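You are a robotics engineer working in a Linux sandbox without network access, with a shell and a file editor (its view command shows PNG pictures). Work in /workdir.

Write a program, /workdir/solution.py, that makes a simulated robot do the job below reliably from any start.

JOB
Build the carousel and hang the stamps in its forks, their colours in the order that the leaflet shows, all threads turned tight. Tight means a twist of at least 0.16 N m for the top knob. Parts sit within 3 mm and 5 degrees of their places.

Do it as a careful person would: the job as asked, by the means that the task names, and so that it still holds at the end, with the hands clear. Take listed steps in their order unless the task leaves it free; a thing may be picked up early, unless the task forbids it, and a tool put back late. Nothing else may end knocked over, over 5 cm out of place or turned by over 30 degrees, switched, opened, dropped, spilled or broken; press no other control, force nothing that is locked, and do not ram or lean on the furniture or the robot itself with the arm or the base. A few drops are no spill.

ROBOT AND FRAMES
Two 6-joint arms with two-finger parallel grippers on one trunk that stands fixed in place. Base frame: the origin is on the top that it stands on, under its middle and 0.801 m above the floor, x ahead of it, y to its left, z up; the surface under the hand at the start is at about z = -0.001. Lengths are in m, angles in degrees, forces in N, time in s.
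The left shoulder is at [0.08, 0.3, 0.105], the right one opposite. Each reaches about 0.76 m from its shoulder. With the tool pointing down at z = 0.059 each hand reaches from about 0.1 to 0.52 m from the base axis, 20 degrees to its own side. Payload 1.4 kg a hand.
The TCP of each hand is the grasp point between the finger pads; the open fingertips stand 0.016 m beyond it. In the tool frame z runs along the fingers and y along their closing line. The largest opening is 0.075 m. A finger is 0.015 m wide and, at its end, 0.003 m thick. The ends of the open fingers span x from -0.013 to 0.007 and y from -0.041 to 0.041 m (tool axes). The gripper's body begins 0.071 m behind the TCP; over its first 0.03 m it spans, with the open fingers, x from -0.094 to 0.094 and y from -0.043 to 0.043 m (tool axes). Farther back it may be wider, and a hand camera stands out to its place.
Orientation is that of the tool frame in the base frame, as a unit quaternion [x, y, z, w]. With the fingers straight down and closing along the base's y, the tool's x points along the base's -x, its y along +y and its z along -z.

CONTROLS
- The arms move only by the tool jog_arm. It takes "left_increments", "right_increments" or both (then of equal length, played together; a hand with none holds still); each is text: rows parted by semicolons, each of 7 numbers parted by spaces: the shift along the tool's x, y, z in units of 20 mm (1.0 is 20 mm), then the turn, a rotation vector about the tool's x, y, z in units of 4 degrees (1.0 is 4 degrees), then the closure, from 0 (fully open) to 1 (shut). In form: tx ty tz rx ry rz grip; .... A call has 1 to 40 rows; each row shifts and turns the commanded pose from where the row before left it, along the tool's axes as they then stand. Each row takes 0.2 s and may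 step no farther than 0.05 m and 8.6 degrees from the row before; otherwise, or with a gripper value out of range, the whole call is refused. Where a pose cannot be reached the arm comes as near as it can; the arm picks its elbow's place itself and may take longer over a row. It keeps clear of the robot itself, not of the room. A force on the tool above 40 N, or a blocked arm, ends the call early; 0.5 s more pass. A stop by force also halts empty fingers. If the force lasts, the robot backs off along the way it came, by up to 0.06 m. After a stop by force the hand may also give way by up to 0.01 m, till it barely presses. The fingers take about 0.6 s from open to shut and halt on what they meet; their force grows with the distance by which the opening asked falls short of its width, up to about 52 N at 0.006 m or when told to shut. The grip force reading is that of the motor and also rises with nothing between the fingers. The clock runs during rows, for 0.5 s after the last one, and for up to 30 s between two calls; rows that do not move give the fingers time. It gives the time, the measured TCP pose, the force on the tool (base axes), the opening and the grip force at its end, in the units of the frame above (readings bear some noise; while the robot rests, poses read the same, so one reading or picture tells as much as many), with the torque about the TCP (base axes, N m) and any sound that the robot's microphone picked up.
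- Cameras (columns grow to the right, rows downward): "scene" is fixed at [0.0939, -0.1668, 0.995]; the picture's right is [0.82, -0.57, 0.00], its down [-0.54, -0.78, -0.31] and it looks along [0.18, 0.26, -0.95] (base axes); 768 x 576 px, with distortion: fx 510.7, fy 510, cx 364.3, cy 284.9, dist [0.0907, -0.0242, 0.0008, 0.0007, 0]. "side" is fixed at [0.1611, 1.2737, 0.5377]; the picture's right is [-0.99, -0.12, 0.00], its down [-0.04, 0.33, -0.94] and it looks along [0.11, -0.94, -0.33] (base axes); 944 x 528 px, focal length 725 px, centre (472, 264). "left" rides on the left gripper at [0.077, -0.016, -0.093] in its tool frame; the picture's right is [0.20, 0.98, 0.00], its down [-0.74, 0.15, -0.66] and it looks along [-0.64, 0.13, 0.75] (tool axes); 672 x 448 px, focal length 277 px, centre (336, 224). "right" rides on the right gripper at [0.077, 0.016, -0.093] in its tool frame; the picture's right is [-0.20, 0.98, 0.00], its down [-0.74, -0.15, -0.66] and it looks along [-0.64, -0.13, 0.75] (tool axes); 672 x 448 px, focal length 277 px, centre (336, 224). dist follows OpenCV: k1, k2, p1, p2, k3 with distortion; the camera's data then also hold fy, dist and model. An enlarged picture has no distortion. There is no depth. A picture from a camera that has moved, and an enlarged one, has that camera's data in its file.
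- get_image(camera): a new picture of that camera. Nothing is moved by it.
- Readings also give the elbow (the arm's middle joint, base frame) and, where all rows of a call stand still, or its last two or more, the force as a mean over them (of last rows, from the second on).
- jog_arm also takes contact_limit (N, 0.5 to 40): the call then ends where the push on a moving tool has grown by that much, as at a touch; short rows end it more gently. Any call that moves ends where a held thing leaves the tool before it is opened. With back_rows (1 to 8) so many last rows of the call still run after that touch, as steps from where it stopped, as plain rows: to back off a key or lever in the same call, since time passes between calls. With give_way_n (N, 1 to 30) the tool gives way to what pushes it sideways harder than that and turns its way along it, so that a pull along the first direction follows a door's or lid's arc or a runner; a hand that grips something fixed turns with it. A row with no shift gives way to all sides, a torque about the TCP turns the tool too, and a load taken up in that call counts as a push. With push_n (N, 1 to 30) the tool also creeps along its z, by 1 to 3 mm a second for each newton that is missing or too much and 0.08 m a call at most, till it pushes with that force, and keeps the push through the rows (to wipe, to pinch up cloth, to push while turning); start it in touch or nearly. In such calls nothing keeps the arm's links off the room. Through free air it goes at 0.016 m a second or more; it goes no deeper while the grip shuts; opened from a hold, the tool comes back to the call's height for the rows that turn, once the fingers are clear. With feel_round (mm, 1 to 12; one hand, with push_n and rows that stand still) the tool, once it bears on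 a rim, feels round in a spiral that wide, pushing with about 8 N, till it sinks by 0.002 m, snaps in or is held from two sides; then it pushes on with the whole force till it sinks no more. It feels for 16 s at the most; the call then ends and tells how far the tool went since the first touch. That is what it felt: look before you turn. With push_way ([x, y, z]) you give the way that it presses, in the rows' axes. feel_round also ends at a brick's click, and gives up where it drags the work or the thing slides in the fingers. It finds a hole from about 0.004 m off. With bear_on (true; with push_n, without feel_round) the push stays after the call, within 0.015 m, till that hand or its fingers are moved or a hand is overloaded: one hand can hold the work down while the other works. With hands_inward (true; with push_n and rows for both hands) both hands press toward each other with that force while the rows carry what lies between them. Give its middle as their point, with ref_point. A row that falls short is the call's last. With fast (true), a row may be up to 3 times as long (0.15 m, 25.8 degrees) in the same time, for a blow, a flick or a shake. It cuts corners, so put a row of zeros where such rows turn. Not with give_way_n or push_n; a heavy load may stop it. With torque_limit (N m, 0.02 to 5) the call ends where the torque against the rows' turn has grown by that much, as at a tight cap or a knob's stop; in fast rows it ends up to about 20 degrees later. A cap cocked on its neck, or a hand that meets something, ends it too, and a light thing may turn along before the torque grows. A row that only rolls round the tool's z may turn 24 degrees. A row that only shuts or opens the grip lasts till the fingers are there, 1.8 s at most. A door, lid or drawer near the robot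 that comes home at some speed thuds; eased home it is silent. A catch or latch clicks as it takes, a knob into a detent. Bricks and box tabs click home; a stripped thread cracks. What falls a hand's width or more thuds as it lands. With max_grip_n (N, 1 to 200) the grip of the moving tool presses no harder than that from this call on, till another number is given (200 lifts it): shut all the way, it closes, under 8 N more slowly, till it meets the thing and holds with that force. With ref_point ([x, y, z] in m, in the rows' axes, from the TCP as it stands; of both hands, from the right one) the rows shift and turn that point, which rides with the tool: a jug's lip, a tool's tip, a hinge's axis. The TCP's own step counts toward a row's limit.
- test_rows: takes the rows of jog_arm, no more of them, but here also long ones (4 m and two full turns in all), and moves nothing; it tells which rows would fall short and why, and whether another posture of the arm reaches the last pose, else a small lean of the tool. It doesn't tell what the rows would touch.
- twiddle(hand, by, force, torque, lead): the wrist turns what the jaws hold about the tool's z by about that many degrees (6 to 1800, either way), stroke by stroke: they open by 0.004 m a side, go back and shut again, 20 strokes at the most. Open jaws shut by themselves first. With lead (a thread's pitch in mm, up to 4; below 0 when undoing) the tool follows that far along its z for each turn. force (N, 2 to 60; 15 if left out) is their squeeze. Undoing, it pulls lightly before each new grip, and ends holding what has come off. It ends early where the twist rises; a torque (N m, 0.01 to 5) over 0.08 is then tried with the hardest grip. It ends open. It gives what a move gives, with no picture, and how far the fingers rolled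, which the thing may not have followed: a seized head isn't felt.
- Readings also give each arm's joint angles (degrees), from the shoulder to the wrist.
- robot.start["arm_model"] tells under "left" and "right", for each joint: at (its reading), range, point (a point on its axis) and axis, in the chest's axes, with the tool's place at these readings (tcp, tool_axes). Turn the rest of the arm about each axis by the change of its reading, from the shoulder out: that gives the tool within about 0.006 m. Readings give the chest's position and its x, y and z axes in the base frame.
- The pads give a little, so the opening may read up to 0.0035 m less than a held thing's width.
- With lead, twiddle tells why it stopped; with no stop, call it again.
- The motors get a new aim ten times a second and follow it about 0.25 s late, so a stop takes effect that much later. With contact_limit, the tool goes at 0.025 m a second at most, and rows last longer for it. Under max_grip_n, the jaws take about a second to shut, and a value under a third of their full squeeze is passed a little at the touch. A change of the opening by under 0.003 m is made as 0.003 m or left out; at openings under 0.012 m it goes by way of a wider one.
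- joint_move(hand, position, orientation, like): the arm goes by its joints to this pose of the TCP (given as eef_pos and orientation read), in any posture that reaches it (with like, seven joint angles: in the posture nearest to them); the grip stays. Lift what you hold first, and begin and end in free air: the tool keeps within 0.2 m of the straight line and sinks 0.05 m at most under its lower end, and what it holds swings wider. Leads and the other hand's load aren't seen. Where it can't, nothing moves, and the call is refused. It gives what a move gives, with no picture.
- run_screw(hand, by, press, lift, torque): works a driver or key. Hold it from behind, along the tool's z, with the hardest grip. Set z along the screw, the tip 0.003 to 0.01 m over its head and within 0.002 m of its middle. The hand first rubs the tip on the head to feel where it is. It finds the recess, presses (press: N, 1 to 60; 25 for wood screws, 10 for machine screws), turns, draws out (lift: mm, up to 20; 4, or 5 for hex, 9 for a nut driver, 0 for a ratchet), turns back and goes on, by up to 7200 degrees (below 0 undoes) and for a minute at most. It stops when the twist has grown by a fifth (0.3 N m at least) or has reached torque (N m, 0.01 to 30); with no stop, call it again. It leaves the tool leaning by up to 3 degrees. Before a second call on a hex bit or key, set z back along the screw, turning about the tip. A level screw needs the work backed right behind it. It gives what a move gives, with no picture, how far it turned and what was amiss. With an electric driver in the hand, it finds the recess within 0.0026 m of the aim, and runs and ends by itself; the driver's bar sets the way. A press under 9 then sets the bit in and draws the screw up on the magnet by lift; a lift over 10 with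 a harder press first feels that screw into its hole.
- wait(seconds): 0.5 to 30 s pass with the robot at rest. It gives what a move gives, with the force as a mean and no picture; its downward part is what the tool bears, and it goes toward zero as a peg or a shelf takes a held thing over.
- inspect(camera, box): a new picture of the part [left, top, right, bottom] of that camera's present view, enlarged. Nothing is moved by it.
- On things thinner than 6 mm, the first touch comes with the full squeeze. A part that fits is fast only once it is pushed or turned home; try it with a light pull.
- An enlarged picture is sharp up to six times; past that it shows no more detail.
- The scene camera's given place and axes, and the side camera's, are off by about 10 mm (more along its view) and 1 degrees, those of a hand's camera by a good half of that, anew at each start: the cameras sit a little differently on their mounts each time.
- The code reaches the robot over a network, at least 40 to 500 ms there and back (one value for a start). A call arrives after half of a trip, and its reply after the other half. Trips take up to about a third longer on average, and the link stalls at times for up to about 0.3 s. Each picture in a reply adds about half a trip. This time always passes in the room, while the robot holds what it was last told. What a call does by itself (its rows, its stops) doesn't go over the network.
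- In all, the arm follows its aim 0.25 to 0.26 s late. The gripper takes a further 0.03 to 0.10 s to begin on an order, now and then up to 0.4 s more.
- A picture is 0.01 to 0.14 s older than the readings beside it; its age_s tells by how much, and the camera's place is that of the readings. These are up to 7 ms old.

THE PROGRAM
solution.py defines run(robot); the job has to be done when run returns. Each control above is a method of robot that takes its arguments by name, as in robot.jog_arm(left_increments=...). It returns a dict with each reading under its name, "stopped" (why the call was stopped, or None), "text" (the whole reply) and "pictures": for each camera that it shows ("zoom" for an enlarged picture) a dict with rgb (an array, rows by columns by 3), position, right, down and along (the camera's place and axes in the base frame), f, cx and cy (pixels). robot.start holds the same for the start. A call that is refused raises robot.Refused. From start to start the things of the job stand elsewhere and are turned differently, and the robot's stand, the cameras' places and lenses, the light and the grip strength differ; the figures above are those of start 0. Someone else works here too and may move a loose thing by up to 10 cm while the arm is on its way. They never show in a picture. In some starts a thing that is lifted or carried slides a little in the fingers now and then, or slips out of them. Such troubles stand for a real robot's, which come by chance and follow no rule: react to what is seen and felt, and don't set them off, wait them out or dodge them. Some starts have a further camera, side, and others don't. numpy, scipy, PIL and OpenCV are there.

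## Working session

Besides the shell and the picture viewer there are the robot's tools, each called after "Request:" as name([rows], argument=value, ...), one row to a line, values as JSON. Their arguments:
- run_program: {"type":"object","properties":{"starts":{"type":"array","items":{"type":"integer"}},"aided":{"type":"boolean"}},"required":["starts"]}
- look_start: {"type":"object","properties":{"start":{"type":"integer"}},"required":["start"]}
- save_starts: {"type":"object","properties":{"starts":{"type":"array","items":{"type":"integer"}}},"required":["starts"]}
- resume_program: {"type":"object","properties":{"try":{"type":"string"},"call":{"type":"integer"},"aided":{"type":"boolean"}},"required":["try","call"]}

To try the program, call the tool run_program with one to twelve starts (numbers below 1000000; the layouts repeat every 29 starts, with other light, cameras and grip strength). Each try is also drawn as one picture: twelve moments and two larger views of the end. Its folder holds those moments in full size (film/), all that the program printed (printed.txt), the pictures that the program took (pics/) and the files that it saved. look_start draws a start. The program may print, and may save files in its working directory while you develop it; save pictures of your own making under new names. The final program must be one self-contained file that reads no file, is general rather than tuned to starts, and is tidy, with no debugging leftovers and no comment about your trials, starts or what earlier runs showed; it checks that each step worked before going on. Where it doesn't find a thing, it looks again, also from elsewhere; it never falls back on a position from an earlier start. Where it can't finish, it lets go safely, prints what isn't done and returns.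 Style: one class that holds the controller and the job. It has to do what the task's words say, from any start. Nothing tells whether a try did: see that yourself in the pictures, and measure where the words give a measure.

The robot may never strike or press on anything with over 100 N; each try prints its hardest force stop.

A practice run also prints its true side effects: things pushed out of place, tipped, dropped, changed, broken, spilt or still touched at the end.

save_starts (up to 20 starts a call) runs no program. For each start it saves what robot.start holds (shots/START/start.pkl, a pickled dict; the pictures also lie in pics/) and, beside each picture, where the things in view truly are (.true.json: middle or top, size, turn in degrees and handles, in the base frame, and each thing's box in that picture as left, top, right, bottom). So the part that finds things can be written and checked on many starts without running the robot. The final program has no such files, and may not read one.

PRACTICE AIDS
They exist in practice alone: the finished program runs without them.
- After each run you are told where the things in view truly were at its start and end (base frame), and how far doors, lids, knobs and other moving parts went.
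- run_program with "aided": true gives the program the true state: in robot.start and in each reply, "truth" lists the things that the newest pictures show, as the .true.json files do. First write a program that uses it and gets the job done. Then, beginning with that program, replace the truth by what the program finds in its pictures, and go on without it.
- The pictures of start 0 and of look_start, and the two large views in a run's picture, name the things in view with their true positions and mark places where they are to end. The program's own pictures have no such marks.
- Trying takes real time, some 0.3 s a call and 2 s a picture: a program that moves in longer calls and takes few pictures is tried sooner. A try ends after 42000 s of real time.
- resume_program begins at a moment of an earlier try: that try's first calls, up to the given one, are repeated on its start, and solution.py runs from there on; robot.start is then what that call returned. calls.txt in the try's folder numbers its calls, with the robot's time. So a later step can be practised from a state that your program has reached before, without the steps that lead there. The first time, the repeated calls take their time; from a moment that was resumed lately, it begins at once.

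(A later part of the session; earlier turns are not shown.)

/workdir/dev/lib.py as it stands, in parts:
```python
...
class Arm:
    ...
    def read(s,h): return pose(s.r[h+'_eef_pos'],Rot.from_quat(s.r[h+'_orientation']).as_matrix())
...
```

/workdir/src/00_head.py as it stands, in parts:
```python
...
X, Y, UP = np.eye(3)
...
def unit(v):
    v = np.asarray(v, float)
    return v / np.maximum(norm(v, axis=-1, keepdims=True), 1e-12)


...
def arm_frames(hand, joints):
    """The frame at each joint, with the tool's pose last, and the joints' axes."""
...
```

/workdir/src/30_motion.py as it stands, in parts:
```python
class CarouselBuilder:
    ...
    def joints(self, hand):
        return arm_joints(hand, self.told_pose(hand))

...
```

```bash
cd /workdir && cat src/10_shapes.py src/20_vision.py
```

```text
# --------------------------------------------------------------------- shapes

def lathe(*profile, sides=32):
    """The corners of a round solid, from pairs of radius and height."""
    ring = np.array([heading(angle) for angle in np.arange(sides) * 360 / sides])
    return np.vstack([radius * ring + height * UP for radius, height in profile])


def prism(corners, low, high):
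    return np.array([(x, y, z) for x, y in corners for z in (low, high)], float)


def block(xs, ys, zs):
    return np.array(list(product(xs, ys, zs)), float)


def wheel_solids(name):
    yield lathe((12, 0), (12, 18)), True
    yield lathe((4.3, 17), (4.3, 18.15)), False
    r = FORK_RADIUS[name] / MM
    fork = [block((9, r - 11), (-5, 5), (0.3, 2.6)), block((r - 12, r - 5.7), (-11, 11), (0.3, 2.6))]
    tine = prism([(r - 7, 5.5), (r + 12, 5.5), (r + 16, 9.5), (r + 16, 11), (r - 7, 11)], 0.3, 2.6)
    lip = block((r + 12, r + 16), (8, 11), (2, 4.6))
    fork += [part * (1, side, 1) for part in (tine, lip) for side in (1, -1)]
    for index, corners in product(range(FORKS[name]), fork):
        yield apply(turn(UP, index * 360 / FORKS[name]), corners), True


def solids_of(kind):
    """The convex solids of a kind of body, and whether each has its colour.

    The kinds 1 and -1 are the two fingers. The sheen is all that shows of a lying tube, whose
    flanks mirror the work top. The sweep is the room that the finished carousel takes.
    """
    if kind in FORKS:
        return list(wheel_solids(kind))
    if kind == "foot":
        return [(lathe((60, 0), (60, 6), (20, 15), sides=64), True),
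                (lathe((20, 14.5), (12, 22)), True),
                (lathe((4, 20), (4, 194.3)), False),
                (lathe((3.75, 194), (3.75, 205.6), (2.5, 207)), False)]
    if kind == "sweep":
        return [(lathe((90, 40), (90, 112), (55, 200), (15, 228)), False)]
    if kind in ("tube", "sheen"):
        radius = 9 if kind == "tube" else 6.4
        return [(lathe((radius, 0), (radius, 68)), True), (lathe((4.3, -0.15), (4.3, 68.15)), False)]
    if kind == "knob":
        return [(lathe((9, 0), (9, 15)), True),
                (lathe((9.3, 14.3), (14.8, 17), (14.8, 28), (9, 33)), True)]
    if kind in (1, -1):
        return finger_solids(kind, 0)
    if kind == "open jaws":
        return finger_solids(1, 37.5) + finger_solids(-1, 37.5)
    if kind == "palm":
        return [(block((-92, 5), (-43, 43), (-92, -61)), False),
                (lathe((29, -200), (29, -90), sides=12) - 44 * X, False)]
    half = {"large stamp": 19.9, "small stamp": 13.9}[kind]
    return [(block((1 - half, half - 1), (-9, 9), (0, 4)), False),
            (block((-half, half), (-9.9, 9.9), (3, 17)), False),
            (lathe((6.5, 17.15), (4.5, 21.7), sides=20), True),
            (lathe((4.5, 20), (4.5, 49), sides=20), True),
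            (lathe((11.2, 48.4), (11.9, 52.7), (11.9, 62), (8.5, 66.8), (4.5, 68), sides=24), True)]


def finger_solids(side, gap):
    """One finger in the tool's frame, its pad so far from the middle."""
    tip = [(-4, 0, 13.7), (6.9, 0, 13.7), (-4, 2.2, 13.7), (6.9, 2.2, 13.7)]
    knuckle = [(-32.6, 0.7, -14.3), (6.7, 0.7, -14.3), (-32.6, 7, -14.3), (6.7, 7.5, -14.3)]
    middle = [(-46, 1, -26), (6.6, 1, -26), (-46, 11, -26), (6.6, 12, -26)]
    root = [(-93, 1.5, -42), (-93, 12, -42), (-93, 1.5, -62), (-93, 24, -62),
            (6.4, 1.8, -62), (6.4, 24, -54), (6.4, 24, -62)]
    return [((corners + gap * Y) * (1, side, 1), False)
            for corners in (tip + knuckle, knuckle + middle, middle + root)]


def hull_edges(hull):
    """Short pieces of a solid's edges: middle, run and the normals of the two faces."""
    pieces = []
    for face, corner in product(range(len(hull.simplices)), range(3)):
        other = hull.neighbors[face, corner]
        normals = hull.equations[[face, other], :3]
        if other > face and normals[0] @ normals[1] < 0.99999:
            start, end = hull.points[np.delete(hull.simplices[face], corner)]
            count = int(np.ceil(norm(end - start) / (1.5 * MM)))
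            run = (end - start) / count
            pieces += [(start + run * (k + 0.5), run, *normals) for k in range(count)]
    return np.array(pieces)


def hull_skin(hull):
    """Points spread over a solid's faces, with their normals."""
    faces = hull.points[hull.simplices]
    areas = norm(np.cross(faces[:, 1] - faces[:, 0], faces[:, 2] - faces[:, 0]), axis=1) / 2
    chosen = spread_over(areas, int(areas.sum() / (2 * MM) ** 2) + 1)
    mix = np.random.default_rng(0).dirichlet((1, 1, 1), len(chosen))
    return np.stack([(faces[chosen] * mix[:, :, None]).sum(1), hull.equations[chosen, :3]], 1)


def spread_over(weights, count):
    """So many indices, each as often as its weight asks."""
    total = np.cumsum(weights)
    return np.searchsorted(total, (np.arange(count) + 0.5) * total[-1] / count)


def thinned(points, spacing):
    return points[np.unique(np.round(points / spacing), axis=0, return_index=True)[1]]


@lru_cache(maxsize=None)
def shape_of(kind):
    """The solids, edges, painted skin and point cloud of a kind of body."""
    drawn = solids_of(kind)
    hulls = [ConvexHull(corners * MM) for corners, _ in drawn]
    solids = [Record(planes=np.unique(hull.equations.round(6), axis=0), middle=hull.points.mean(0),
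                     size=norm(hull.points - hull.points.mean(0), axis=1).max()) for hull in hulls]

    def exposed(samples, own):
        for solid in solids:
            if solid is not own:
                depth = (samples[:, 0] @ solid.planes[:, :3].T + solid.planes[:, 3]).max(1)
                samples = samples[depth > 0.1 * MM]
        return samples

    edges = np.vstack([exposed(hull_edges(hull), own) for hull, own in zip(hulls, solids)])
    skins = [exposed(hull_skin(hull), own) for hull, own in zip(hulls, solids)]
    skin = np.vstack(skins)
    painted = np.repeat([coloured for _, coloured in drawn], [len(part) for part in skins])
    cloud = thinned(np.vstack([edges[:, 0], skin[:, 0]]), 3 * MM)
    middle = (cloud.min(0) + cloud.max(0)) / 2
    return Record(solids=solids, edges=edges, skin=skin[painted], cloud=cloud, middle=middle,
                  size=norm(cloud - middle, axis=1).max(),
                  sharp=(edges[:, 2] * edges[:, 3]).sum(1) < 0.5)


def span(kind, grasp):
    """How far apart the fingers have to be to pass a thing that lies so in the tool's frame."""
    x, y, z = apply(grasp, shape_of(kind).cloud).T
    return 2 * np.abs(y[(z < 0.014) & (x < 0.009) & (x > z - 0.02)]).max()


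def grips_for(kind, pose):
    """The grips for a thing that stands or lies so: the usual one, then those for cramped places."""
    usual = GRIPS[kind]
    if not is_lying(pose):
        return [Record(height=usual.height, width=usual.width, point=point, tilts=tilts, spread=spread)
                for point, tilts, spread in ((usual.point, (*usual.tilts, *STEEP), SPREAD),
                                             (0.0095 * UP, (*usual.tilts, 21, 56, *STEEP), NARROW))]
    cloud, across = shape_of(kind).cloud, unit(np.cross(pose[:3, 2], UP)) @ pose[:3, :3]
    return [Record(height=height, width=np.ptp(cloud[np.abs(cloud[:, 2] - height) < 0.003] @ across),
                   point=SHALLOW, tilts=LYING_TILTS, spread=spread)
            for height in [usual.height] + OTHER_HEIGHTS.get(kind, []) for spread in (SPREAD, NARROW)]


def grasps_for(kind, pose, grip):
    """The ways to take a grip: cost, opening, the tool's pose and the thing's pose in the tool."""
    poses, ways = [pose] + [pose @ turn(X, 180, TUBE / 2 * UP)] * (kind == "tube"), []
    for pose in poses if is_lying(pose) else [min(poses, key=lean)]:
        facings = [(0, facing) for facing in range(0, 360, 10)]
        if is_lying(pose):
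            facings = [(abs(angle) / 5, bearing(pose[:3, 2]) + end + angle)
                       for end in (0, 180) for angle in LYING_TURNS]
        elif kind in FORKS:
            spoke, period = bearing(-pose[:3, 0]), KINDS[kind].period
            facings = [(max(24 - abs(wrap(facing - spoke, period)), 0) / 5, facing) for _, facing in facings]
        for (cost, facing), (rank, tilt) in product(facings, enumerate(grip.tilts)):
            tool = tool_pose(apply(pose, grip.height * UP), facing, tilt) @ inv(shift(grip.point))
            excess = max(span(kind, inv(tool) @ pose) - grip.width, 0) * is_lying(pose)
            opening = grip.width + grip.spread + 0.8 * excess
            if excess < 1.5 * grip.spread and opening < FULL_OPENING:
                ways.append((cost + 0.7 * rank + excess / 0.003, opening, tool, inv(tool) @ pose))
    return ways


def gripper_bodies(tool, opening):
    """The palm and the fingers, as pairs of kind and pose."""
    return [("palm", tool)] + [(side, tool @ shift(side * opening / 2 * Y)) for side in (1, -1)]


def hidden(points, eye, kind, pose, margin):
    """Which of the points a body, grown by the margin, hides from the eye."""
    points, eye = apply(inv(pose), points), apply(inv(pose), eye)
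    rays, covered = unit(points - eye), np.zeros(len(points), bool)
    for solid in shape_of(kind).solids:
        way = solid.middle - eye
        near = ~covered & (way @ way - (rays @ way) ** 2 < (solid.size + abs(margin)) ** 2)
        if near.any():
            here = points[near] @ solid.planes[:, :3].T + solid.planes[:, 3] - margin
            there = solid.planes[:, :3] @ eye + solid.planes[:, 3] - margin
            crossing = here / (here - there + 1e-15)
            covered[near] = (np.where(here > there, crossing, 0).max(1)
                             < np.where(here < there, crossing, 1).min(1))
    return covered


# ------------------------------------------------------------------- pictures

def picture_pose(picture):
    pose = shift(picture["position"])
    axes = np.column_stack([picture["right"], picture["down"], picture["along"]])
    pose[:3, :3] = Rotation.from_matrix(axes).as_matrix()
    return pose


def view_of(picture, pose):
    """A picture together with the camera's pose that is believed to be true."""
    return Record(rgb=picture["rgb"], f=picture["f"], pose=pose, eye=pose[:3, 3],
                  centre=np.array([picture["cx"], picture["cy"]]),
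                  size=np.array(picture["rgb"].shape[1::-1]))


def project(view, points):
    local = (points - view.eye) @ view.pose[:3, :3]
    return view.centre + view.f * local[..., :2] / np.maximum(local[..., 2:], 1e-4)


def rays_of(view, pixels):
    flat = (np.asarray(pixels) - view.centre) / view.f
    return unit(np.concatenate([flat, np.ones_like(flat[..., :1])], -1)) @ view.pose[:3, :3].T


def on_level(view, pixels, height):
    """Where the pixels' rays meet a level plane."""
    rays = rays_of(view, pixels)
    return view.eye + rays * (height - view.eye[2]) / np.minimum(rays[..., 2:], -1e-3)


def in_frame(view, pixels, border=3):
    return ((pixels > border) & (pixels < view.size - border)).all(-1)


def sample(image, pixels):
    """The image's values at a grid of pixel places."""
    return cv2.remap(image, (pixels - 0.5).astype(np.float32), None, cv2.INTER_LINEAR)


def edge_contrast(tensor, angle):
    """The contrast of edges whose normal lies within some 20 degrees of the angle (radians)."""
    along = tensor[0] * np.float32(np.cos(2 * angle)) + tensor[1] * np.float32(np.sin(2 * angle))
    return np.sqrt(np.maximum(along - 0.7 * tensor[2], 0) / 0.3)


def edge_weight(contrast):
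    return contrast ** 2 / (contrast ** 2 + FAINT_EDGE ** 2)


def find_edges(view, distance):
    """Add to the view its colour gradients, and coarse maps of the edges of each direction."""
    logs = cv2.GaussianBlur(np.log(view.rgb.astype(np.float32) + 25), (0, 0), 0.9)
    gx, gy = (cv2.Scharr(logs, -1, *order, scale=1 / 32) for order in ((1, 0), (0, 1)))
    tensor = [term @ np.ones(3, np.float32)
              for term in (gx * gx - gy * gy, 2 * gx * gy, gx * gx + gy * gy)]
    cell = int(np.clip(round(0.6 * MM * view.f / distance), 2, 6))
    kernel = np.ones((2 * cell - 1,) * 2, np.uint8)
    maps = [cv2.dilate(edge_contrast(tensor, angle), kernel)[::cell, ::cell]
            for angle in np.arange(DIRECTIONS) * np.pi / DIRECTIONS]
    view.coarse = np.array([np.pad(cv2.GaussianBlur(edge_weight(part), (0, 0), 1), 1)
                            for part in maps])
    view.tensor, view.cell = np.dstack(tensor), cell
    return view


def outline(view, kind, pose, screens=(), count=240, above=-1):
    """Evenly spaced points of a body's visible edges, with their pixels and normals there."""
    if kind == "tube" and is_lying(pose):
        kind = "sheen"
    shape, eye = shape_of(kind), apply(inv(pose), view.eye)
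    sight = eye - shape.edges[:, 0]
    facing = np.einsum("nij,nj->ni", shape.edges[:, 2:], sight) > 0
    drawn = (facing[:, 0] != facing[:, 1]) | (facing[:, 0] & shape.sharp)
    edges = shape.edges[drawn & (shape.edges[:, 0, 2] > above)]
    points = apply(pose, edges[:, 0])
    pixels = project(view, points)
    runs = project(view, apply(pose, edges[:, 0] + edges[:, 1])) - pixels
    seen = np.flatnonzero(in_frame(view, pixels))
    if len(seen):
        seen = seen[spread_over(norm(runs[seen], axis=1), count)]
    for body, margin in [((kind, pose), -0.12 * MM)] + [(body, 0.8 * MM) for body in screens]:
        seen = seen[~hidden(points[seen], view.eye, *body, margin)]
    return points[seen], pixels[seen], unit(runs[seen, ::-1] * (1, -1))


def best_shift(view, pixels, normals, parallax, reach):
    """The shift, of reach pixels at most, that lays an outline best on the edges, and its score."""
    steps = np.arange(-int(reach / view.cell), int(reach / view.cell) + 1)
    way = np.round(np.arctan2(normals[:, 1], normals[:, 0]) * DIRECTIONS / np.pi).astype(int)
    cells = np.round((pixels.T[..., None] - 0.5) / view.cell + np.outer(parallax, steps)).astype(int) + 1
    rows = np.clip(cells[1], 0, view.coarse.shape[1] - 1)
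    columns = np.clip(cells[0], 0, view.coarse.shape[2] - 1)
    scores = view.coarse[way[:, None, None] % DIRECTIONS, rows[:, :, None], columns[:, None]].mean(0)
    scores *= 1 - 0.1 * (steps[:, None] ** 2 + steps ** 2) / (steps[-1] + 1) ** 2
    row, column = np.unravel_index(scores.argmax(), scores.shape)
    return view.cell * steps[[column, row]], scores.max()


def nearest_edges(view, pixels, normals, tolerance):
    """How far along each normal the likeliest edge lies, and how clear it is."""
    steps = np.arange(-int(2.5 * tolerance) - 2, int(2.5 * tolerance) + 3)
    tensor = sample(view.tensor, pixels[:, None] + normals[:, None] * steps[:, None])
    contrast = edge_contrast(np.moveaxis(tensor, 2, 0), np.arctan2(normals[:, 1:], normals[:, :1]))
    before, here, after = contrast[:, :-2], contrast[:, 1:-1], contrast[:, 2:]
    peaks = here * ((here > before) & (here >= after))
    merit = edge_weight(peaks) * peaks ** 0.3 * np.exp(-0.5 * (steps[1:-1] / tolerance) ** 2)
    best = np.arange(len(pixels)), merit.argmax(1)
    fraction = (after - before)[best] / (2 * (2 * here - before - after)[best] + 1e-9)
    return steps[1:-1][best[1]] + np.clip(fraction, -0.5, 0.5), edge_weight(peaks[best])


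def rough_match(view, kind, pose, screens, reach, above=-1):
    """The pose shifted across the line of sight onto the picture's edges, after its score."""
    points, pixels, normals = outline(view, kind, pose, screens, 130, above)
    if len(points) < 12:
        return 0, pose
    depths = (points - view.eye) @ view.pose[:3, 2]
    metres = depths.mean() / view.f
    moved, score = best_shift(view, pixels, normals, depths.mean() / depths, reach / metres)
    return score, shift(view.pose[:3, :2] @ moved * metres) @ pose


def fine_match(view, kind, pose, screens, doubt, pivot, above=-1):
    """Fit a body's pose to the edges.

    The pose may change by about the six values of doubt, turning about the body's point pivot.
    The result holds the pose, the share of the outline that was found, and the weight (inverse
    covariance) of what the picture tells about the pose at the pivot.
    """
    first = frame = pose @ shift(pivot)
    prior = np.diag(1 / np.square(doubt))
    for width in (1.5, 1.2, 0.8, 0.6, 0.4, 0.3, 0.3):
        points, pixels, normals = outline(view, kind, pose, screens, 300, above)
        if len(points) < 25:
            return Record(pose=pose, score=0, weight=np.zeros((6, 6)))
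        local = (points - view.eye) @ view.pose[:3, :3]
        scale = view.f / local[:, 2].mean()
        tolerance = max(width * MM * scale, 3 * width)
        gaps, clear = nearest_edges(view, pixels, normals, tolerance)
        pull = np.c_[normals, -(normals * local[:, :2]).sum(1) / local[:, 2]]
        pull = (pull * view.f / local[:, 2:]) @ view.pose[:3, :3].T
        slopes = np.c_[pull, np.radians(np.cross(points - frame[:3, 3], pull))]
        trust = clear / (1 + (gaps / tolerance) ** 2) ** 2
        weight = slopes.T @ (slopes * trust[:, None]) * 60 / len(points) / tolerance ** 2
        wish = slopes.T @ (trust * gaps) * 60 / len(points) / tolerance ** 2
        frame = nudge(frame, np.linalg.solve(weight + prior, wish + prior @ offset(frame, first)))
        pose = frame @ shift(-pivot)
    score = np.mean(clear * np.exp(-0.5 * (gaps / tolerance) ** 2))
    girth = np.sqrt(np.mean(((pixels - pixels.mean(0)) * normals).sum(1) ** 2)) / scale
    deeper = np.r_[(points.mean(0) - view.eye) * EDGE_DOUBT / max(girth, MM), 0, 0, 0]
    weight = weight - np.outer(weight @ deeper, weight @ deeper) / (1 + deeper @ weight @ deeper)
    return Record(pose=pose, score=score, weight=weight)


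def shaken(view, kind, match, screens, doubt, pivot):
    """The best of a match and of those fitted anew from small shifts in its unsure directions."""
    rng = np.random.default_rng(0)
    for _ in range(12):
        step = rng.multivariate_normal(np.zeros(6), inv(match.weight / 40 + np.diag(1 / np.square(doubt))))
        guess = nudge(match.pose @ shift(pivot), step) @ shift(-pivot)
        match = max(match, fine_match(view, kind, guess, screens, doubt, pivot), key=lambda one: one.score)
    return match


def best_match(view, kind, poses, screens, doubt, pivot):
    """The best match that is reached from the first of the poses or from near one of them."""
    def merit(match):
        return match.score - (norm(apply(match.pose, pivot) - apply(poses[0], pivot)) / 0.06) ** 2

    guesses = [rough_match(view, kind, pose, screens, 0.011) for pose in poses]
    starts = poses[:1] + [guess for _, guess in sorted(guesses, key=lambda pair: -pair[0])[:4]]
    match = max((fine_match(view, kind, start, screens, doubt, pivot) for start in starts), key=merit)
    return shaken(view, kind, match, screens, doubt, pivot) if kind in FORKS else match
```

```bash
cd /workdir && cat src/22_search.py; cat dev/ed.py; cat dev/L dev/S dev/R
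```

```text
# ------------------------------------------------------------- finding things

def tones_of(rgb):
    return np.log(np.asarray(rgb, np.float32) + 12)


def balanced_tones(view):
    """The view's colours, with the light's strength and cast judged from the wooden top."""
    pixels = view.rgb[::8, ::8].reshape(-1, 3)
    red, green, blue = tones_of(pixels).T
    wooden = (np.abs(red - green - 0.17) < 0.11) & (np.abs(green - blue - 0.3) < 0.13)
    gain = WOOD / np.median(pixels[wooden], 0) if wooden.sum() > 100 else 1
    return tones_of(cv2.GaussianBlur(view.rgb, (0, 0), 0.8) * gain)


def studied(view):
    view.tones = balanced_tones(view)
    return find_edges(view, view.distance)


def colour_distance(tones, paint):
    """How unlike a paint the tones are: a squared distance in units of the usual spread."""
    wanted = tones_of(PAINTS[paint])
    grey, chroma = unit(np.ones(3)), wanted - wanted.mean()
    axes = np.array([grey / 0.7, unit(chroma) / (0.08 + 0.2 * norm(chroma)),
                     np.cross(grey, unit(chroma)) / (0.06 + 0.08 * norm(chroma))], np.float32)
    return np.square((tones - wanted) @ axes.T) @ np.ones(3, np.float32)


def spots(view, paint, radius, count):
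    """The clearest round patches of a paint, as strength and pixel."""
    step = max(1, int(radius * view.f / view.distance / 3))
    size = radius * view.f / view.distance / step
    like = np.exp(-0.5 * colour_distance(view.tones[::step, ::step], paint))
    blob = cv2.GaussianBlur(like, (0, 0), 0.55 * size) - cv2.GaussianBlur(like, (0, 0), 1.3 * size)
    kernel = np.ones((2 * int(size) + 1,) * 2, np.uint8)
    rows, columns = np.nonzero((blob >= cv2.dilate(blob, kernel)) & (blob > 0.04))
    pixels = np.c_[columns, rows] * step + 0.5
    places = on_level(view, pixels, 0.03)
    near = norm(places - view.aim, axis=1) < 1.2 * view.radius
    order = np.argsort(-blob[rows, columns][near])[:count]
    return list(zip(blob[rows, columns][near][order], pixels[near][order]))


@lru_cache(maxsize=None)
def resting_poses(kind, fallen):
    """The poses in which a thing can stand, or lie, on a level top."""
    poses = []
    for axis, angle in KINDS[kind].falls if fallen else [(X, 0)]:
        pose = turn(axis, angle)
        cloud = apply(pose, shape_of(kind).cloud)
        period = 360 if angle % 180 else KINDS[kind].period or 1
        step = min(12, np.degrees(10 * MM / np.ptp(cloud[:, :2], axis=0).max()))
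        poses += [shift(-cloud[:, 2].min() * UP) @ turn(UP, yaw) @ pose
                  for yaw in np.arange(0, period, step)]
    return poses


def set_down(kind, pose):
    """The pose shifted till the thing touches the level z = 0, with its middle over the origin."""
    shape = shape_of(kind)
    return shift(-np.r_[apply(pose, shape.middle)[:2], apply(pose, shape.cloud)[:, 2].min()]) @ pose


def nearest_rest(kind, pose):
    """The pose into which a thing settles when it is set down."""
    ups = [apply(pose @ turn(UP, yaw), turn(axis, angle)[2, :3]) - pose[:3, 3]
           for axis, angle in [(X, 0)] + KINDS[kind].falls for yaw in range(0, 360, KINDS[kind].period or 2)]
    up = max(ups, key=lambda way: way[2])
    return set_down(kind, turn(np.cross(up, UP), np.degrees(np.arccos(min(up[2], 1)))) @ pose)


def grounded(kind, match):
    """A match's pose, shifted along the line of sight if it lies below the work top or over a board."""
    lowest = apply(match.pose, shape_of(kind).cloud)[:, 2].min()
    sight = apply(match.pose, shape_of(kind).middle) - match.view.eye
    return shift(sight * (np.clip(lowest, 0, BOARD) - lowest) / sight[2]) @ match.pose


def has_its_paint(view, thing, pose, screens=()):
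    """Whether the picture shows the thing's colour where the pose puts it; None if that is hidden."""
    skin = shape_of(thing.kind).skin[::3]
    points = apply(pose, skin[:, 0])
    front = points = points[(skin[:, 1] @ pose[:3, :3].T * unit(view.eye - points)).sum(1) > 0.4]
    for body, margin in [((thing.kind, pose), -0.12 * MM)] + [(body, MM) for body in screens]:
        points = points[~hidden(points, view.eye, *body, margin)]
    pixels = project(view, points)
    pixels = pixels[in_frame(view, pixels)]
    if len(pixels) < 4 + 0.3 * len(front):
        return None
    if thing.kind in FORKS or (thing.paint == "steel" and not is_lying(pose)):
        return True
    tone = np.median(sample(view.tones, pixels[None])[0], 0)
    rivals = STAMP_PAINTS if "stamp" in thing.kind else [thing.paint]
    least = min(colour_distance(tone, paint) for paint in rivals)
    return bool(colour_distance(tone, thing.paint) <= min(least, 12))


def search(views, thing, fallen, allowed):
    """The matches for a loose thing in the views, at places that the test allows."""
    kind, shape, leads, found = KINDS[thing.kind], shape_of(thing.kind), [], []
    marks = [(thing.paint, kind.radius)] + [("bore", 0.004)] * (thing.kind == "tube" and not fallen)
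    for paint, radius in marks:
        seen = [(strength, view, pixel) for view in views
                for strength, pixel in spots(view, paint, radius, 15)
                if allowed(on_level(view, pixel, 0.015 if fallen else kind.spot))]
        count = (6 if fallen or kind.period else 50) * (3 if paint in GREYS else 1)
        leads += sorted(seen, key=lambda lead: -lead[0])[:count]
    for _, view, pixel in leads:
        guesses = []
        for rest in resting_poses(thing.kind, fallen):
            spot = apply(rest, kind.spot * UP)
            guess = shift(on_level(view, pixel, spot[2] + BOARD / 2) - spot) @ rest
            if in_frame(view, project(view, apply(guess, shape.cloud[::9]))).mean() > 0.97:
                guesses.append(rough_match(view, thing.kind, guess, (), 0.008 + kind.radius / 2))
        for score, guess in sorted(guesses, key=lambda pair: -pair[0])[:2]:
            if score > 0.45:
                match = fine_match(view, thing.kind, guess, (), RESTING, shape.middle)
                match.view = view
                if allowed(apply(match.pose, kind.spot * UP)) and has_its_paint(view, thing, match.pose):
                    found.append(match)
    return found


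# -------------------------------------------------------------------- leaflet

def sheet_frame(points):
    """The leaning sheet among the points: x to its right, y up it, z towards the reader."""
    points = points[(np.abs(points - (0.6, 0, 0.28)) < (0.35, 0.7, 0.17)).all(1)]
    rng, members = np.random.default_rng(0), points[:0]
    for _ in range(400 if len(points) > 30 else 0):
        a, b, c = rng.choice(points, 3, replace=False)
        normal = unit(np.cross(b - a, c - a))
        near = points[np.abs((points - a) @ normal) < 4 * MM]
        if 0.25 < abs(normal[2]) < 0.75 and len(near) > len(members):
            members = near
    if len(members) < 30:
        return None
    frame = shift(np.percentile(members, (3, 97), axis=0).mean(0))
    normal = np.linalg.svd(members - members.mean(0), full_matrices=False)[2][2]
    normal *= np.sign(normal[2])
    right = unit(np.cross(UP, normal))
    frame[:3, :3] = np.c_[right, np.cross(normal, right), normal]
    return shift(normal * (normal @ (members.mean(0) - frame[:3, 3]))) @ frame


def flattened(view, frame, half, step):
    """The tones of a square of the sheet, row 0 lowest, with the paper's colour evened out."""
    ticks = np.arange(-half, half, step)
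    grid = np.dstack([*np.meshgrid(ticks, ticks), np.zeros((len(ticks),) * 2)])
    pixels = project(view, apply(frame, grid))
    rgb, shown = sample(view.rgb, pixels).astype(float), in_frame(view, pixels)
    rgb[~shown] = paper = np.percentile(rgb[shown], 75, axis=0) if shown.any() else PAPER
    return tones_of(rgb * PAPER / paper)


def dark_drawings(view, frame):
    """The frames of the sheet's darkest drawings; the view from above is among them."""
    tones = flattened(view, frame, 0.24, 2 * MM)
    dark = np.exp(-0.25 * colour_distance(tones, "bottle green"))
    blob = cv2.GaussianBlur(dark, (0, 0), 7) - cv2.GaussianBlur(dark, (0, 0), 16)
    rows, columns = np.nonzero((blob >= cv2.dilate(blob, np.ones((25, 25)))) & (blob > 0.02))
    order = np.argsort(-blob[rows, columns])[:5]
    return [frame @ shift((2 * MM * columns[k] - 0.24, 2 * MM * rows[k] - 0.24, 0)) for k in order]


def read_plan(view, frame):
    """Each wheel's colours, anticlockwise, if the drawing there is the view from above."""
    tones = flattened(view, frame, 0.065, 0.5 * MM)
    distances = np.array([colour_distance(tones, paint) for paint in STAMP_PAINTS])
    bright = [paint not in ("black", "white") for paint in STAMP_PAINTS]
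    heads = np.max([cv2.GaussianBlur(np.exp(-0.3 * one), (0, 0), 5) for one in distances[bright]], 0)
    middle, reach, best = len(heads) // 2, 26, (0, None)
    for scale in np.arange(0.3, 0.56, 0.01) / (0.5 * MM):
        rings, sums = [], []
        for name, count in FORKS.items():
            angles = np.radians(np.arange(0, 360, 2).reshape(count, -1).T)
            ring = np.round(scale * FORK_RADIUS[name] * np.dstack([np.sin(angles), np.cos(angles)]))
            rings.append(ring.astype(int) + middle - reach)
            sums.append(np.array([sum(heads[r:r + 2 * reach, c:c + 2 * reach] for r, c in places)
                                  for places in rings[-1]]))
        total = sum(part.max(0) for part in sums)
        at = np.unravel_index(total.argmax(), total.shape)
        if total[at] > best[0]:
            best = total[at], np.vstack([ring[part[:, at[0], at[1]].argmax()] + at
                                         for ring, part in zip(rings, sums)])
    if best[1] is None:
        return None
    costs = np.array([np.median(distances[:, r - 4:r + 5, c - 4:c + 5], (1, 2)) for r, c in best[1]])
    places, paints = linear_sum_assignment(costs)
    if costs[places, paints].max() > 9:
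        return None
    names = iter(np.array(list(STAMP_PAINTS))[paints].tolist())
    return {name: [next(names) for _ in range(count)] for name, count in FORKS.items()}


# ------------------------------------------------------------------ obstacles

def planes_of(corners, pose):
    return np.unique(ConvexHull(apply(pose, corners * MM)).equations.round(6), axis=0)


def robot_fixtures():
    """The arms' base plates and the camera's mast."""
    mast = np.vstack([lathe((30, 0), sides=8), lathe((30, 700), sides=8) - 300 * X])
    return ([planes_of(block((-38, 38), (-102, 102), (-105, -84)), shift(arm_base(hand)))
             for hand in SIDE]
            + [planes_of(part, np.eye(4)) for part in (mast, lathe((55, 0), (50, 70), sides=12))])


def desk_fixtures(drawing):
    """The leaflet on its riser, the machines beside it and the shelf, from the drawing's frame."""
    edge = apply(drawing, (0.125 - drawing[2, 3]) / drawing[2, 1] * Y)
    pose = shift(edge * (1, 1, 0)) @ turn(UP, bearing(-drawing[:3, 2]))
    sheet = np.array([(x, y, z) for x, z in ((0, 125), (175, 430), (250, 125)) for y in (-120, 310)])
    riser = [block((-29, 250), (-154, 350), (125, 141)), block((-29, 250), (-154, -135), (0, 141)),
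             block((-29, 250), (332, 350), (0, 141))]
    machines = [block((5, 400), (-900, -154), (0, 110)), block((-10, 400), (350, 900), (0, 45))]
    shelf = [block((160, 400), (-900, 900), (0, 500)), block((-30, 400), (-900, 900), (500, 800))]
    return [planes_of(part, pose) for part in [sheet] + riser + machines + shelf]


def distance_to(fixtures, points):
    return np.min([(points @ planes[:, :3].T + planes[:, 3]).max(-1) for planes in fixtures], 0)


def row_of_balls(start, end, radius, count):
    return np.c_[np.linspace(start, end, count), np.full(count, radius)]


@lru_cache(maxsize=64)
def gripper_balls(hand, opening):
    """Balls, as rows of centre and radius, that cover the gripper and its camera."""
    rows = [row_of_balls((0.087, -0.018 * SIDE[hand], -0.104), 0 * X, 0.019, 1),
            row_of_balls((0, 0, -0.125), (0.075, -0.016 * SIDE[hand], -0.108), 0.009, 6),
            row_of_balls((-0.044, 0, -0.105), (-0.044, 0, -0.185), 0.032, 4)]
    for y in (-0.034, -0.012, 0.012, 0.034):
        rows.append(row_of_balls((-0.08, y, -0.077), (-0.006, y, -0.077), 0.018, 5))
    for side in (1, -1):
        cloud = shape_of(side).cloud + side * opening / 2 * Y
        near = cloud[:, 2] > -0.02
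        points = np.vstack([thinned(cloud[near], 6 * MM), thinned(cloud[~near], 15 * MM),
                            cloud[ConvexHull(cloud).vertices]])
        rows.append(np.c_[points, np.full(len(points), -FINGER_LEEWAY)])
    return np.vstack(rows)


def moved_balls(pose, balls):
    return np.c_[apply(pose, balls[:, :3]), balls[:, 3]]


def link_balls(frames):
    """Balls that cover an arm: those of its base and upper arm, and those of the rest."""
    places = frames[:, :3, 3]
    near = [row_of_balls(places[0] - 0.07 * UP, places[1], 0.05, 3),
            row_of_balls(places[1], places[2], 0.042, 8)]
    bend = apply(frames[2], -0.06 * X)
    far = [row_of_balls(bend, places[3], 0.04, 8), row_of_balls(places[3], places[4], 0.038, 3),
           moved_balls(frames[4], row_of_balls(-0.04 * X, -0.072 * X, 0.036, 2))]
    return np.vstack(near), np.vstack(far)
def sub(path, old, new, count=1):
    s=open(path).read(); assert s.count(old)>=1,(path,old); open(path,'w').write(s.replace(old,new) if count==0 else s.replace(old,new,count))
def between(path, a, b, new):
    s=open(path).read(); i=s.index(a); j=s.index(b,i) if b else len(s); open(path,'w').write(s[:i]+new+s[j:])
H,S,V,F,C,M,N,P,J=['/workdir/src/'+x+'.py' for x in ('00_head','10_shapes','20_vision','22_search','25_calib','30_motion','40_sense','50_handle','60_job')]
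#!/bin/bash
cd /workdir; d=$(ls -d runs/* | tail -1); [ -n "$1" ] && d=$(ls -d runs/$1* | tail -1); echo $d; cut -c1-220 $d/log.txt | sed 's/  */ /g; s/\[ /[/g; s/ \]/]/g'
#!/bin/bash
# short summary of runs with a prefix
cd /workdir; for d in $(ls -d runs/$1*); do echo "== $d"; python3 - $d <<'PY'
import sys,re
out=[];n=0
for l in open(sys.argv[1]+'/log.txt'):
    l=l.strip(); m=re.match(r'\[(\d+) t(\d+) c(\d+)\] *(.*)',l)
    if not m: out.append(f'\n  <{n}> '+l[:150]+'\n  '); continue
    n=m[1];s=m[4]
    if s.startswith('PICK'):
        w=s.split(); h='l' if ' left ' in s else 'r'; c=re.search(r'cost (\S+)',s)[1]
        out.append(('~'+w[-1] if w[-1]!='0' else '')+f'{w[1][:3]}:{h}{float(c):.0f}')
    elif s.startswith('PUT'): out.append(f'PUT@{n}')
    elif s.startswith('SOUND'): out.append(f'{s[12:50]}@{n}')
    elif s.startswith('STOPPED'): out.append(f'stop@{n}'+('' if 'as much as was asked' in s else '('+s[8:90]+')'))
    elif s.startswith('find') and 'False' in s: out.append(f'unfound({s[5:-12]})')
    elif s.startswith('shows') and 'True' not in s: out.append(f'({s})')
    elif s.startswith('END'): out.append(f'END n{n} t{m[2]} c{m[3]} {s[4:]}')
print('  '+re.sub(r'\n\s+\n','\n',' '.join(out))[:int(2600)])
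PY
done
#!/bin/bash
# usage: R runprefix from to [grep -v pattern]
/workdir/dev/L $1 | grep -v "find .* True\|shows${4:+\\|$4}" | awk -F'[][ ]' -v a=$2 -v b=$3 '{n=$2+0; if(n>0) l=n} l>=a && l<=b' | cut -c1-150
```

```bash
cd /workdir && ls runs | tr '\n' ' '; for d in runs/02[0-2]*; do echo == $d; grep -h " down 188\| down 199" $d/log.txt | cut -c1-200 | sed 's/\[[0-9]* t[0-9]* c[0-9]*\] *//' | awk '{printf "%s%s:%d  ", $2, substr($3,1,1), NF-3}'; echo; done; diff <(sed -n '/def let_down/,/def slide_on/p' dev/src_021/50_handle.py) /dev/null
```

```text
002_start0 003_start0 004_start0 004_start1 004_start12 005_start4 005_start5 005_start6 005_start7 005_start8 005_start9 006_start0 007_start0 007_start5 007_start8 008_start0 009_start0 010_start0 011_start0 012_start0 013_start0 014_start0 015_start0 016_start0 017_start0 018_start11 018_start4 018_start5 018_start6 018_start7 019_start5 020_start37 021_start34 021_start38 021_start39 021_start41 022_start35 022_start36 022_start37 022_start40 022_start62 023_start40 024_start36 025_start36 026_start36 == runs/020_start37

== runs/021_start34
199T:4  188T:4  199T:4  188T:4  199T:4  188T:4  199T:5  188T:6  
== runs/021_start38
199T:5  188T:4  199T:4  188T:11  
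== runs/021_start39
199T:4  188T:4  199T:4  188T:4  
== runs/021_start41
199T:8  188T:20  199T:4  188T:21  
== runs/022_start35
199T:4  188T:3  199T:4  188T:3  199T:4  188T:7  199T:4  188T:4  
== runs/022_start36
199T:4  188T:3  199T:4  188F:26  199T:4  188T:7  199T:4  188T:4  199T:4  188T:24  
== runs/022_start37
199T:4  188T:4  199T:4  188T:6  199T:4  188T:7  199T:4  188T:3  
== runs/022_start40
199T:4  188T:4  199T:4  188F:26  199T:4  188T:4  199T:4  188T:4  199T:5  188T:3  
== runs/022_start62
199T:4  188T:4  199T:4  188T:3  199T:4  188T:7  199T:4  188T:3  
1,16d0
<     def let_down(self, hand, thing, low, stride):
<         """Lower a part along the rod, and wiggle it free where it catches. Tell whether it went."""
<         for ahead, aside in WIGGLES:
<             left = self.tool(hand)[:3, 1]
<             wiggle = shift((aside * left + ahead * np.cross(left, UP)) * MM)
<             high = (self.pose_of(thing) - self.foot.pose)[2, 3]
<             for height in np.linspace(high, low, int(abs(high - low) / stride) + 2)[1:]:
<                 goal = wiggle @ self.on_axis(thing, height)
<                 if not self.glide(hand, goal, stride / 2) or (self.tool(hand) - goal)[2, 3] > 0.0025 + stride / 6:
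<                     self.glide(hand, self.on_axis(thing, (self.pose_of(thing) - self.foot.pose)[2, 3] + 0.002))
<                     break
<             else:
<                 return True
<         return False
< 
<     def slide_on(self, thing, goal):
```

```bash
cd /workdir && dev/R 022_start36 591 760 | head -50; grep -h "^6[2-5][0-9] jog" runs/022_start36/replies.txt | head -3 | cut -c1-900
```

```text
[599 t395 c57] rod [-4. -1.1 224.5] lean 0.4 [0.82, 0.76, 0.64, 0.71]
[605 t400 c58] rod [0.4 -0.6 211.7] lean 0.2 [0.8, 0.83, 0.7, 0.84]
[609 t405 c58] down 199 True [1.2, 0.1, 0.5, 0.1]
[611 t405 c59] rod [-1. 0.3 198.5] lean 0.1 [0.81, 0.9, 0.69, 0.73]
[637 t431 c59] down 188 False [0.3, 0.3, 2.7, 4.3, -0.6, 2.4, 4.7, -0.7, 2.4, 4.2, -0.6, 2.4, 4.3, -0.8, 2.5, 4.2, -0.6, 2.4, 4.8, -0.9, 2.3, 4.5, -0.
Looking again: the large wheel sticks on the rod.
[675 t466 c65] rod [-0.2 2.9 225.1] lean 1.0 [0.8, 0.75, 0.69, 0.7]
[681 t471 c66] rod [-1.4 0.1 211.] lean 0.3 [0.79, 0.76, 0.71, 0.78]
[684 t473 c67] rod [-0.4 -0.2 211.9] lean 0.2 [0.77, 0.76, 0.72, 0.72]
[688 t478 c67] down 199 True [-0.3, 0.3, -0.5, 0.1]
[690 t478 c68] rod [0.6 -0.1 198.5] lean 0.2 [0.79, 0.83, 0.68, 0.74]
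[697 t485 c68] down 188 True [0.3, 1.6, 4.6, 0.8, 0.7, 0.9, 1.2]
[702 t490 c68] down 121 True [1.3, 1.6, 0.7, 0.8, 1.6]
[705 t493 c68] onrod [0.83]
[752 t495 c70] PICK red stamp left cost 2.1 grip 60/16 pick 10/28 place -46/28 [306. 363. 68.] [234. 232. 44.] 0
[758 t511 c70] see red stamp [0.74] [0.6 -0.7 3.7 0.2 -0.6 0.5]
[760 t513 c70] see red stamp [0.71] [0.2 0.1 0.3 0.1 -0. -0.2]
620 jog_arm {'left_increments': 3} time_s: 415.1 | left_eef_pos: [0.2786, 0.1825, 0.2126] | left_orientation: [0.174, 0.921, -0.078, 0.338] | left_contact_force: [-1.1, -0.9, 5.2] | left_torque: [0.08, 0.07, 0.02] | left_width: 0.0216 | left_grasp_force: 59.0 | left_joint angles: [29.6, -29.6, 0.0, 112.7, 56.5, 93.8, 6.8] | left_elbow: [-0.036, 0.355, 0.3341] | right_eef_pos: [0.2209, 0.0376, 0.2441] | right_orientation: [-0.489, 0.771, 0.221, 0.343] | right_contact_force: [2.5, 2.5, 3.5] | right_torque: [-0.03, 0.07, -0.01] | right_width: 0.075 | right_grasp_force: 0.1 | right_joint angles: [64.2, -8.2, 0.0, 95.7, 44.4, 89.3, -0.3] | right_elbow: [0.0519, -0.316, 0.3661] | left joints allow a turn about the tool's z of: [130.0, -120.0] | chest position: [-0.0, 0.0, 0.1049] | chest axes: [[1.0, 0.0, 0.0], [0.0, 1.0, 0.0], [0.0, 0.0, 1.0]]
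621 jog_arm {'left_increments': 2} time_s: 416.0 | left_eef_pos: [0.2789, 0.1828, 0.2113] | left_orientation: [0.174, 0.92, -0.08, 0.341] | left_contact_force: [-4.8, 0.1, 8.7] | left_torque: [0.08, 0.13, 0.04] | left_width: 0.0216 | left_grasp_force: 59.1 | left_joint angles: [29.5, -30.1, 0.0, 113.4, 55.8, 93.7, 6.8] | left_elbow: [-0.0379, 0.3551, 0.3331] | right_eef_pos: [0.2209, 0.0376, 0.244] | right_orientation: [-0.489, 0.771, 0.221, 0.343] | right_contact_force: [1.1, 2.9, 2.3] | right_torque: [-0.06, 0.07, 0.0] | right_width: 0.075 | right_grasp_force: 0.0 | right_joint angles: [64.2, -8.2, 0.0, 95.7, 44.4, 89.3, -0.3] | right_elbow: [0.0519, -0.316, 0.3661] | left joints allow a turn about the tool's z of: [130.0, -120.0] | chest position: [-0.0, 0.0, 0.1049] | chest axes: [[1.0, 0.0, 0.0001], [0.0, 1.0, 0.0], [-0.0001, 0.0, 1.0]]
622 jog_arm {'left_increments': 1} time_s: 416.8 | left_eef_pos: [0.2784, 0.1817, 0.2128] | left_orientation: [0.176, 0.923, -0.077, 0.334] | left_contact_force: [-3.6, 2.0, -3.9] | left_torque: [-0.06, -0.05, 0.04] | left_width: 0.0216 | left_grasp_force: 58.5 | left_joint angles: [29.8, -29.2, 0.0, 112.2, 56.9, 93.8, 6.8] | left_elbow: [-0.0339, 0.354, 0.3359] | right_eef_pos: [0.2209, 0.0376, 0.244] | right_orientation: [-0.489, 0.771, 0.221, 0.343] | right_contact_force: [0.2, 3.1, 2.3] | right_torque: [-0.04, 0.05, 0.04] | right_width: 0.075 | right_grasp_force: 0.0 | right_joint angles: [64.2, -8.2, 0.0, 95.7, 44.4, 89.3, -0.3] | right_elbow: [0.0519, -0.316, 0.3661] | left joints allow a turn about the tool's z of: [130.0, -120.0] | chest position: [-0.0, 0.0, 0.1049] | chest axes: [[1.0, 0.0, 0.0], [0.0, 1.0, 0.0], [0.0, 0.0, 1.0]]
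```

```bash
cd /workdir && cat > dev/jl.py <<'E'
import sys; exec(open('/workdir/src/00_head.py').read())
np.set_printoptions(suppress=True, precision=1, linewidth=200)
d=np.loadtxt('/workdir/runs/%s/joints.txt'%sys.argv[1]); a,b=int(sys.argv[2]),int(sys.argv[3]); ref=None
for r in d:
    if a<=r[0]<=b:
        h='left' if r[1]>0 else 'right'
        A=arm_frames(h,r[3:9])[0][-1]; T=arm_frames(h,r[9:15])[0][-1]
        if ref is None:
            ref=T[:3,3].copy(); l=unit(T[:3,1]*(1,1,0)); R=np.array([np.cross(l,UP),l,UP])
        print(int(r[0]),'aim',R@(A[:3,3]-ref)*1000,'act',R@(T[:3,3]-ref)*1000,'dj',' '.join('%5.2f'%x for x in r[9:15]-r[3:9]))
E
python3 dev/jl.py 022_start36 603 637; echo; python3 dev/jl.py 022_start36 682 697
```

```text
603 aim [-0.5 -0.2  0. ] act [0. 0. 0.] dj -0.20 -0.05  0.11 -0.23 -0.28 -0.22
606 aim [-1.   0.3 -3.2] act [-0.6 -0.  -2. ] dj  0.03  0.06 -0.24  0.04 -0.01  0.19
607 aim [-1.1  0.3 -6.3] act [-1.2  0.1 -6.2] dj -0.10 -0.02 -0.03  0.04 -0.23 -0.05
608 aim [-1.1  0.3 -9.5] act [-0.7  0.1 -9. ] dj -0.08  0.13 -0.19  0.06 -0.12  0.14
609 aim [ -1.2   0.3 -12.7] act [ -1.1   0.4 -12.6] dj -0.20 -0.00 -0.02  0.01 -0.27 -0.04
612 aim [ -0.7   0.5 -15.2] act [ -0.9   0.6 -14.9] dj -0.12  0.04 -0.13  0.15 -0.15 -0.03
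613 aim [ -0.7   0.5 -17.9] act [ -0.4   0.4 -17.6] dj  0.01 -0.08  0.06 -0.17  0.03  0.12
614 aim [ -0.7   0.5 -20.5] act [ -0.4   0.2 -17.9] dj  0.03 -0.25 -0.23 -0.10 -0.03  0.03
615 aim [ -0.8   0.4 -23.2] act [  0.1  -0.3 -18.9] dj  0.16 -0.35 -0.38 -0.21  0.07  0.12
616 aim [ -0.2   0.5 -16.8] act [  0.    0.2 -17.4] dj  0.05 -0.18  0.33 -0.35  0.04  0.13
617 aim [ -1.7   0.5 -20.3] act [ -0.2  -0.3 -17.9] dj  0.13 -0.01 -0.28 -0.28 -0.01 -0.00
618 aim [ -1.8   0.5 -23.2] act [ -0.2  -0.5 -18.5] dj  0.19 -0.33 -0.41 -0.37  0.04  0.11
619 aim [ -0.2   0.5 -16.3] act [  0.   -0.6 -17. ] dj  0.34 -0.03  0.21 -0.23  0.22  0.28
620 aim [ -0.7   1.4 -20.1] act [  0.1   0.8 -17.7] dj  0.10 -0.10 -0.27 -0.12  0.11  0.51
621 aim [ -0.8   1.4 -23.2] act [  0.3   1.2 -19. ] dj -0.30 -0.34 -0.37 -0.23 -0.50 -0.06
622 aim [ -0.2   0.5 -16.9] act [  0.2  -0.  -17.5] dj -0.11  0.06  0.12 -0.17 -0.31  0.01
623 aim [ -0.8  -0.5 -20.3] act [ -0.1  -0.6 -18. ] dj -0.14 -0.36 -0.02 -0.36 -0.27 -0.29
624 aim [ -0.8  -0.5 -23.2] act [  0.1  -0.8 -18.9] dj  0.02 -0.37 -0.36 -0.23  0.00  0.14
625 aim [ -0.2   0.5 -16.8] act [  0.1   0.5 -17.6] dj  0.03 -0.17  0.38 -0.39  0.12  0.22
626 aim [  0.4   0.4 -20.4] act [  0.2  -0.5 -17.9] dj  0.24 -0.01 -0.50  0.33  0.07  0.12
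627 aim [  0.4   0.4 -23.2] act [  0.5  -0.3 -19. ] dj  0.16 -0.34 -0.48  0.08  0.01  0.10
628 aim [ -0.2   0.5 -16.9] act [  0.2  -0.2 -17.5] dj  0.16  0.09  0.09 -0.14  0.04  0.12
629 aim [ -1.7   1.9 -20.3] act [  0.1   0.9 -18. ] dj  0.34  0.05 -0.29 -0.30  0.36  0.54
630 aim [ -1.7   1.9 -23.2] act [ -0.2   0.9 -18.4] dj  0.20 -0.18 -0.58 -0.20  0.06  0.17
631 aim [ -0.2   0.5 -16.3] act [  0.2  -0.4 -17.2] dj  0.13 -0.06  0.29 -0.32 -0.09 -0.08
632 aim [ -1.8  -1.  -20.2] act [ -0.5  -1.3 -17.9] dj  0.56 -0.14 -0.14 -0.35  0.85  0.19
633 aim [ -1.8  -1.  -23.2] act [ -0.   -0.4 -18.8] dj  0.30 -0.12 -0.53 -0.21  0.73  0.06
634 aim [ -0.2   0.5 -16.7] act [  0.3   0.2 -17.6] dj  0.26 -0.02  0.28 -0.31  0.38  0.15
635 aim [ -2.7   0.5 -20.4] act [ -0.2  -0.5 -17.8] dj  0.67 -0.06 -0.14 -0.65  0.88  0.43
636 aim [ -2.8   0.5 -23.1] act [ -0.2   0.  -18.2] dj  0.20 -0.34 -0.34 -0.66  0.33  0.25
637 aim [ -0.2   0.5 -16. ] act [  0.3   0.1 -17. ] dj  0.17  0.05  0.21 -0.23  0.15 -0.01

682 aim [-0.5  0.7  0.3] act [0. 0. 0.] dj  0.30 -0.02  0.05 -0.04  0.19  0.13
685 aim [-0.6  0.3 -3.2] act [-0.7  0.7 -3.5] dj  0.09  0.20 -0.18  0.12  0.26  0.25
686 aim [-0.6  0.3 -6.5] act [ 0.   1.3 -6.2] dj -0.00  0.36 -0.33  0.09 -0.02  0.02
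687 aim [-0.6  0.2 -9.7] act [ -0.3   0.9 -10.2] dj -0.02  0.29 -0.12  0.05 -0.00  0.06
688 aim [ -0.7   0.2 -12.9] act [ -0.3   1.  -12.8] dj -0.03  0.42 -0.38  0.27 -0.04 -0.14
691 aim [ -1.1   0.3 -16.3] act [ -0.8   0.6 -16. ] dj -0.05  0.31 -0.32  0.22 -0.07  0.23
692 aim [ -1.1   0.2 -19.8] act [ -0.2   0.5 -18.2] dj -0.00  0.10 -0.34  0.06 -0.22  0.01
693 aim [ -1.1   0.2 -23.3] act [  0.2   0.2 -18.7] dj -0.34  0.01 -0.74  0.30 -0.93 -0.03
694 aim [ -0.6   0.3 -16.6] act [  0.4   0.2 -15.8] dj -0.36  0.24 -0.16  0.11 -0.89  0.04
695 aim [ -2.1   0.3 -18.3] act [ -1.   -0.2 -17.5] dj -0.21  0.39 -0.34  0.32 -0.73  0.13
696 aim [ -2.1   0.2 -20.8] act [ -0.7  -0.2 -19.9] dj -0.11  0.25 -0.23  0.07 -0.62  0.40
697 aim [ -2.1   0.2 -23.3] act [ -0.4  -0.4 -22.1] dj  0.14  0.28 -0.38  0.15 -0.38  0.26
```

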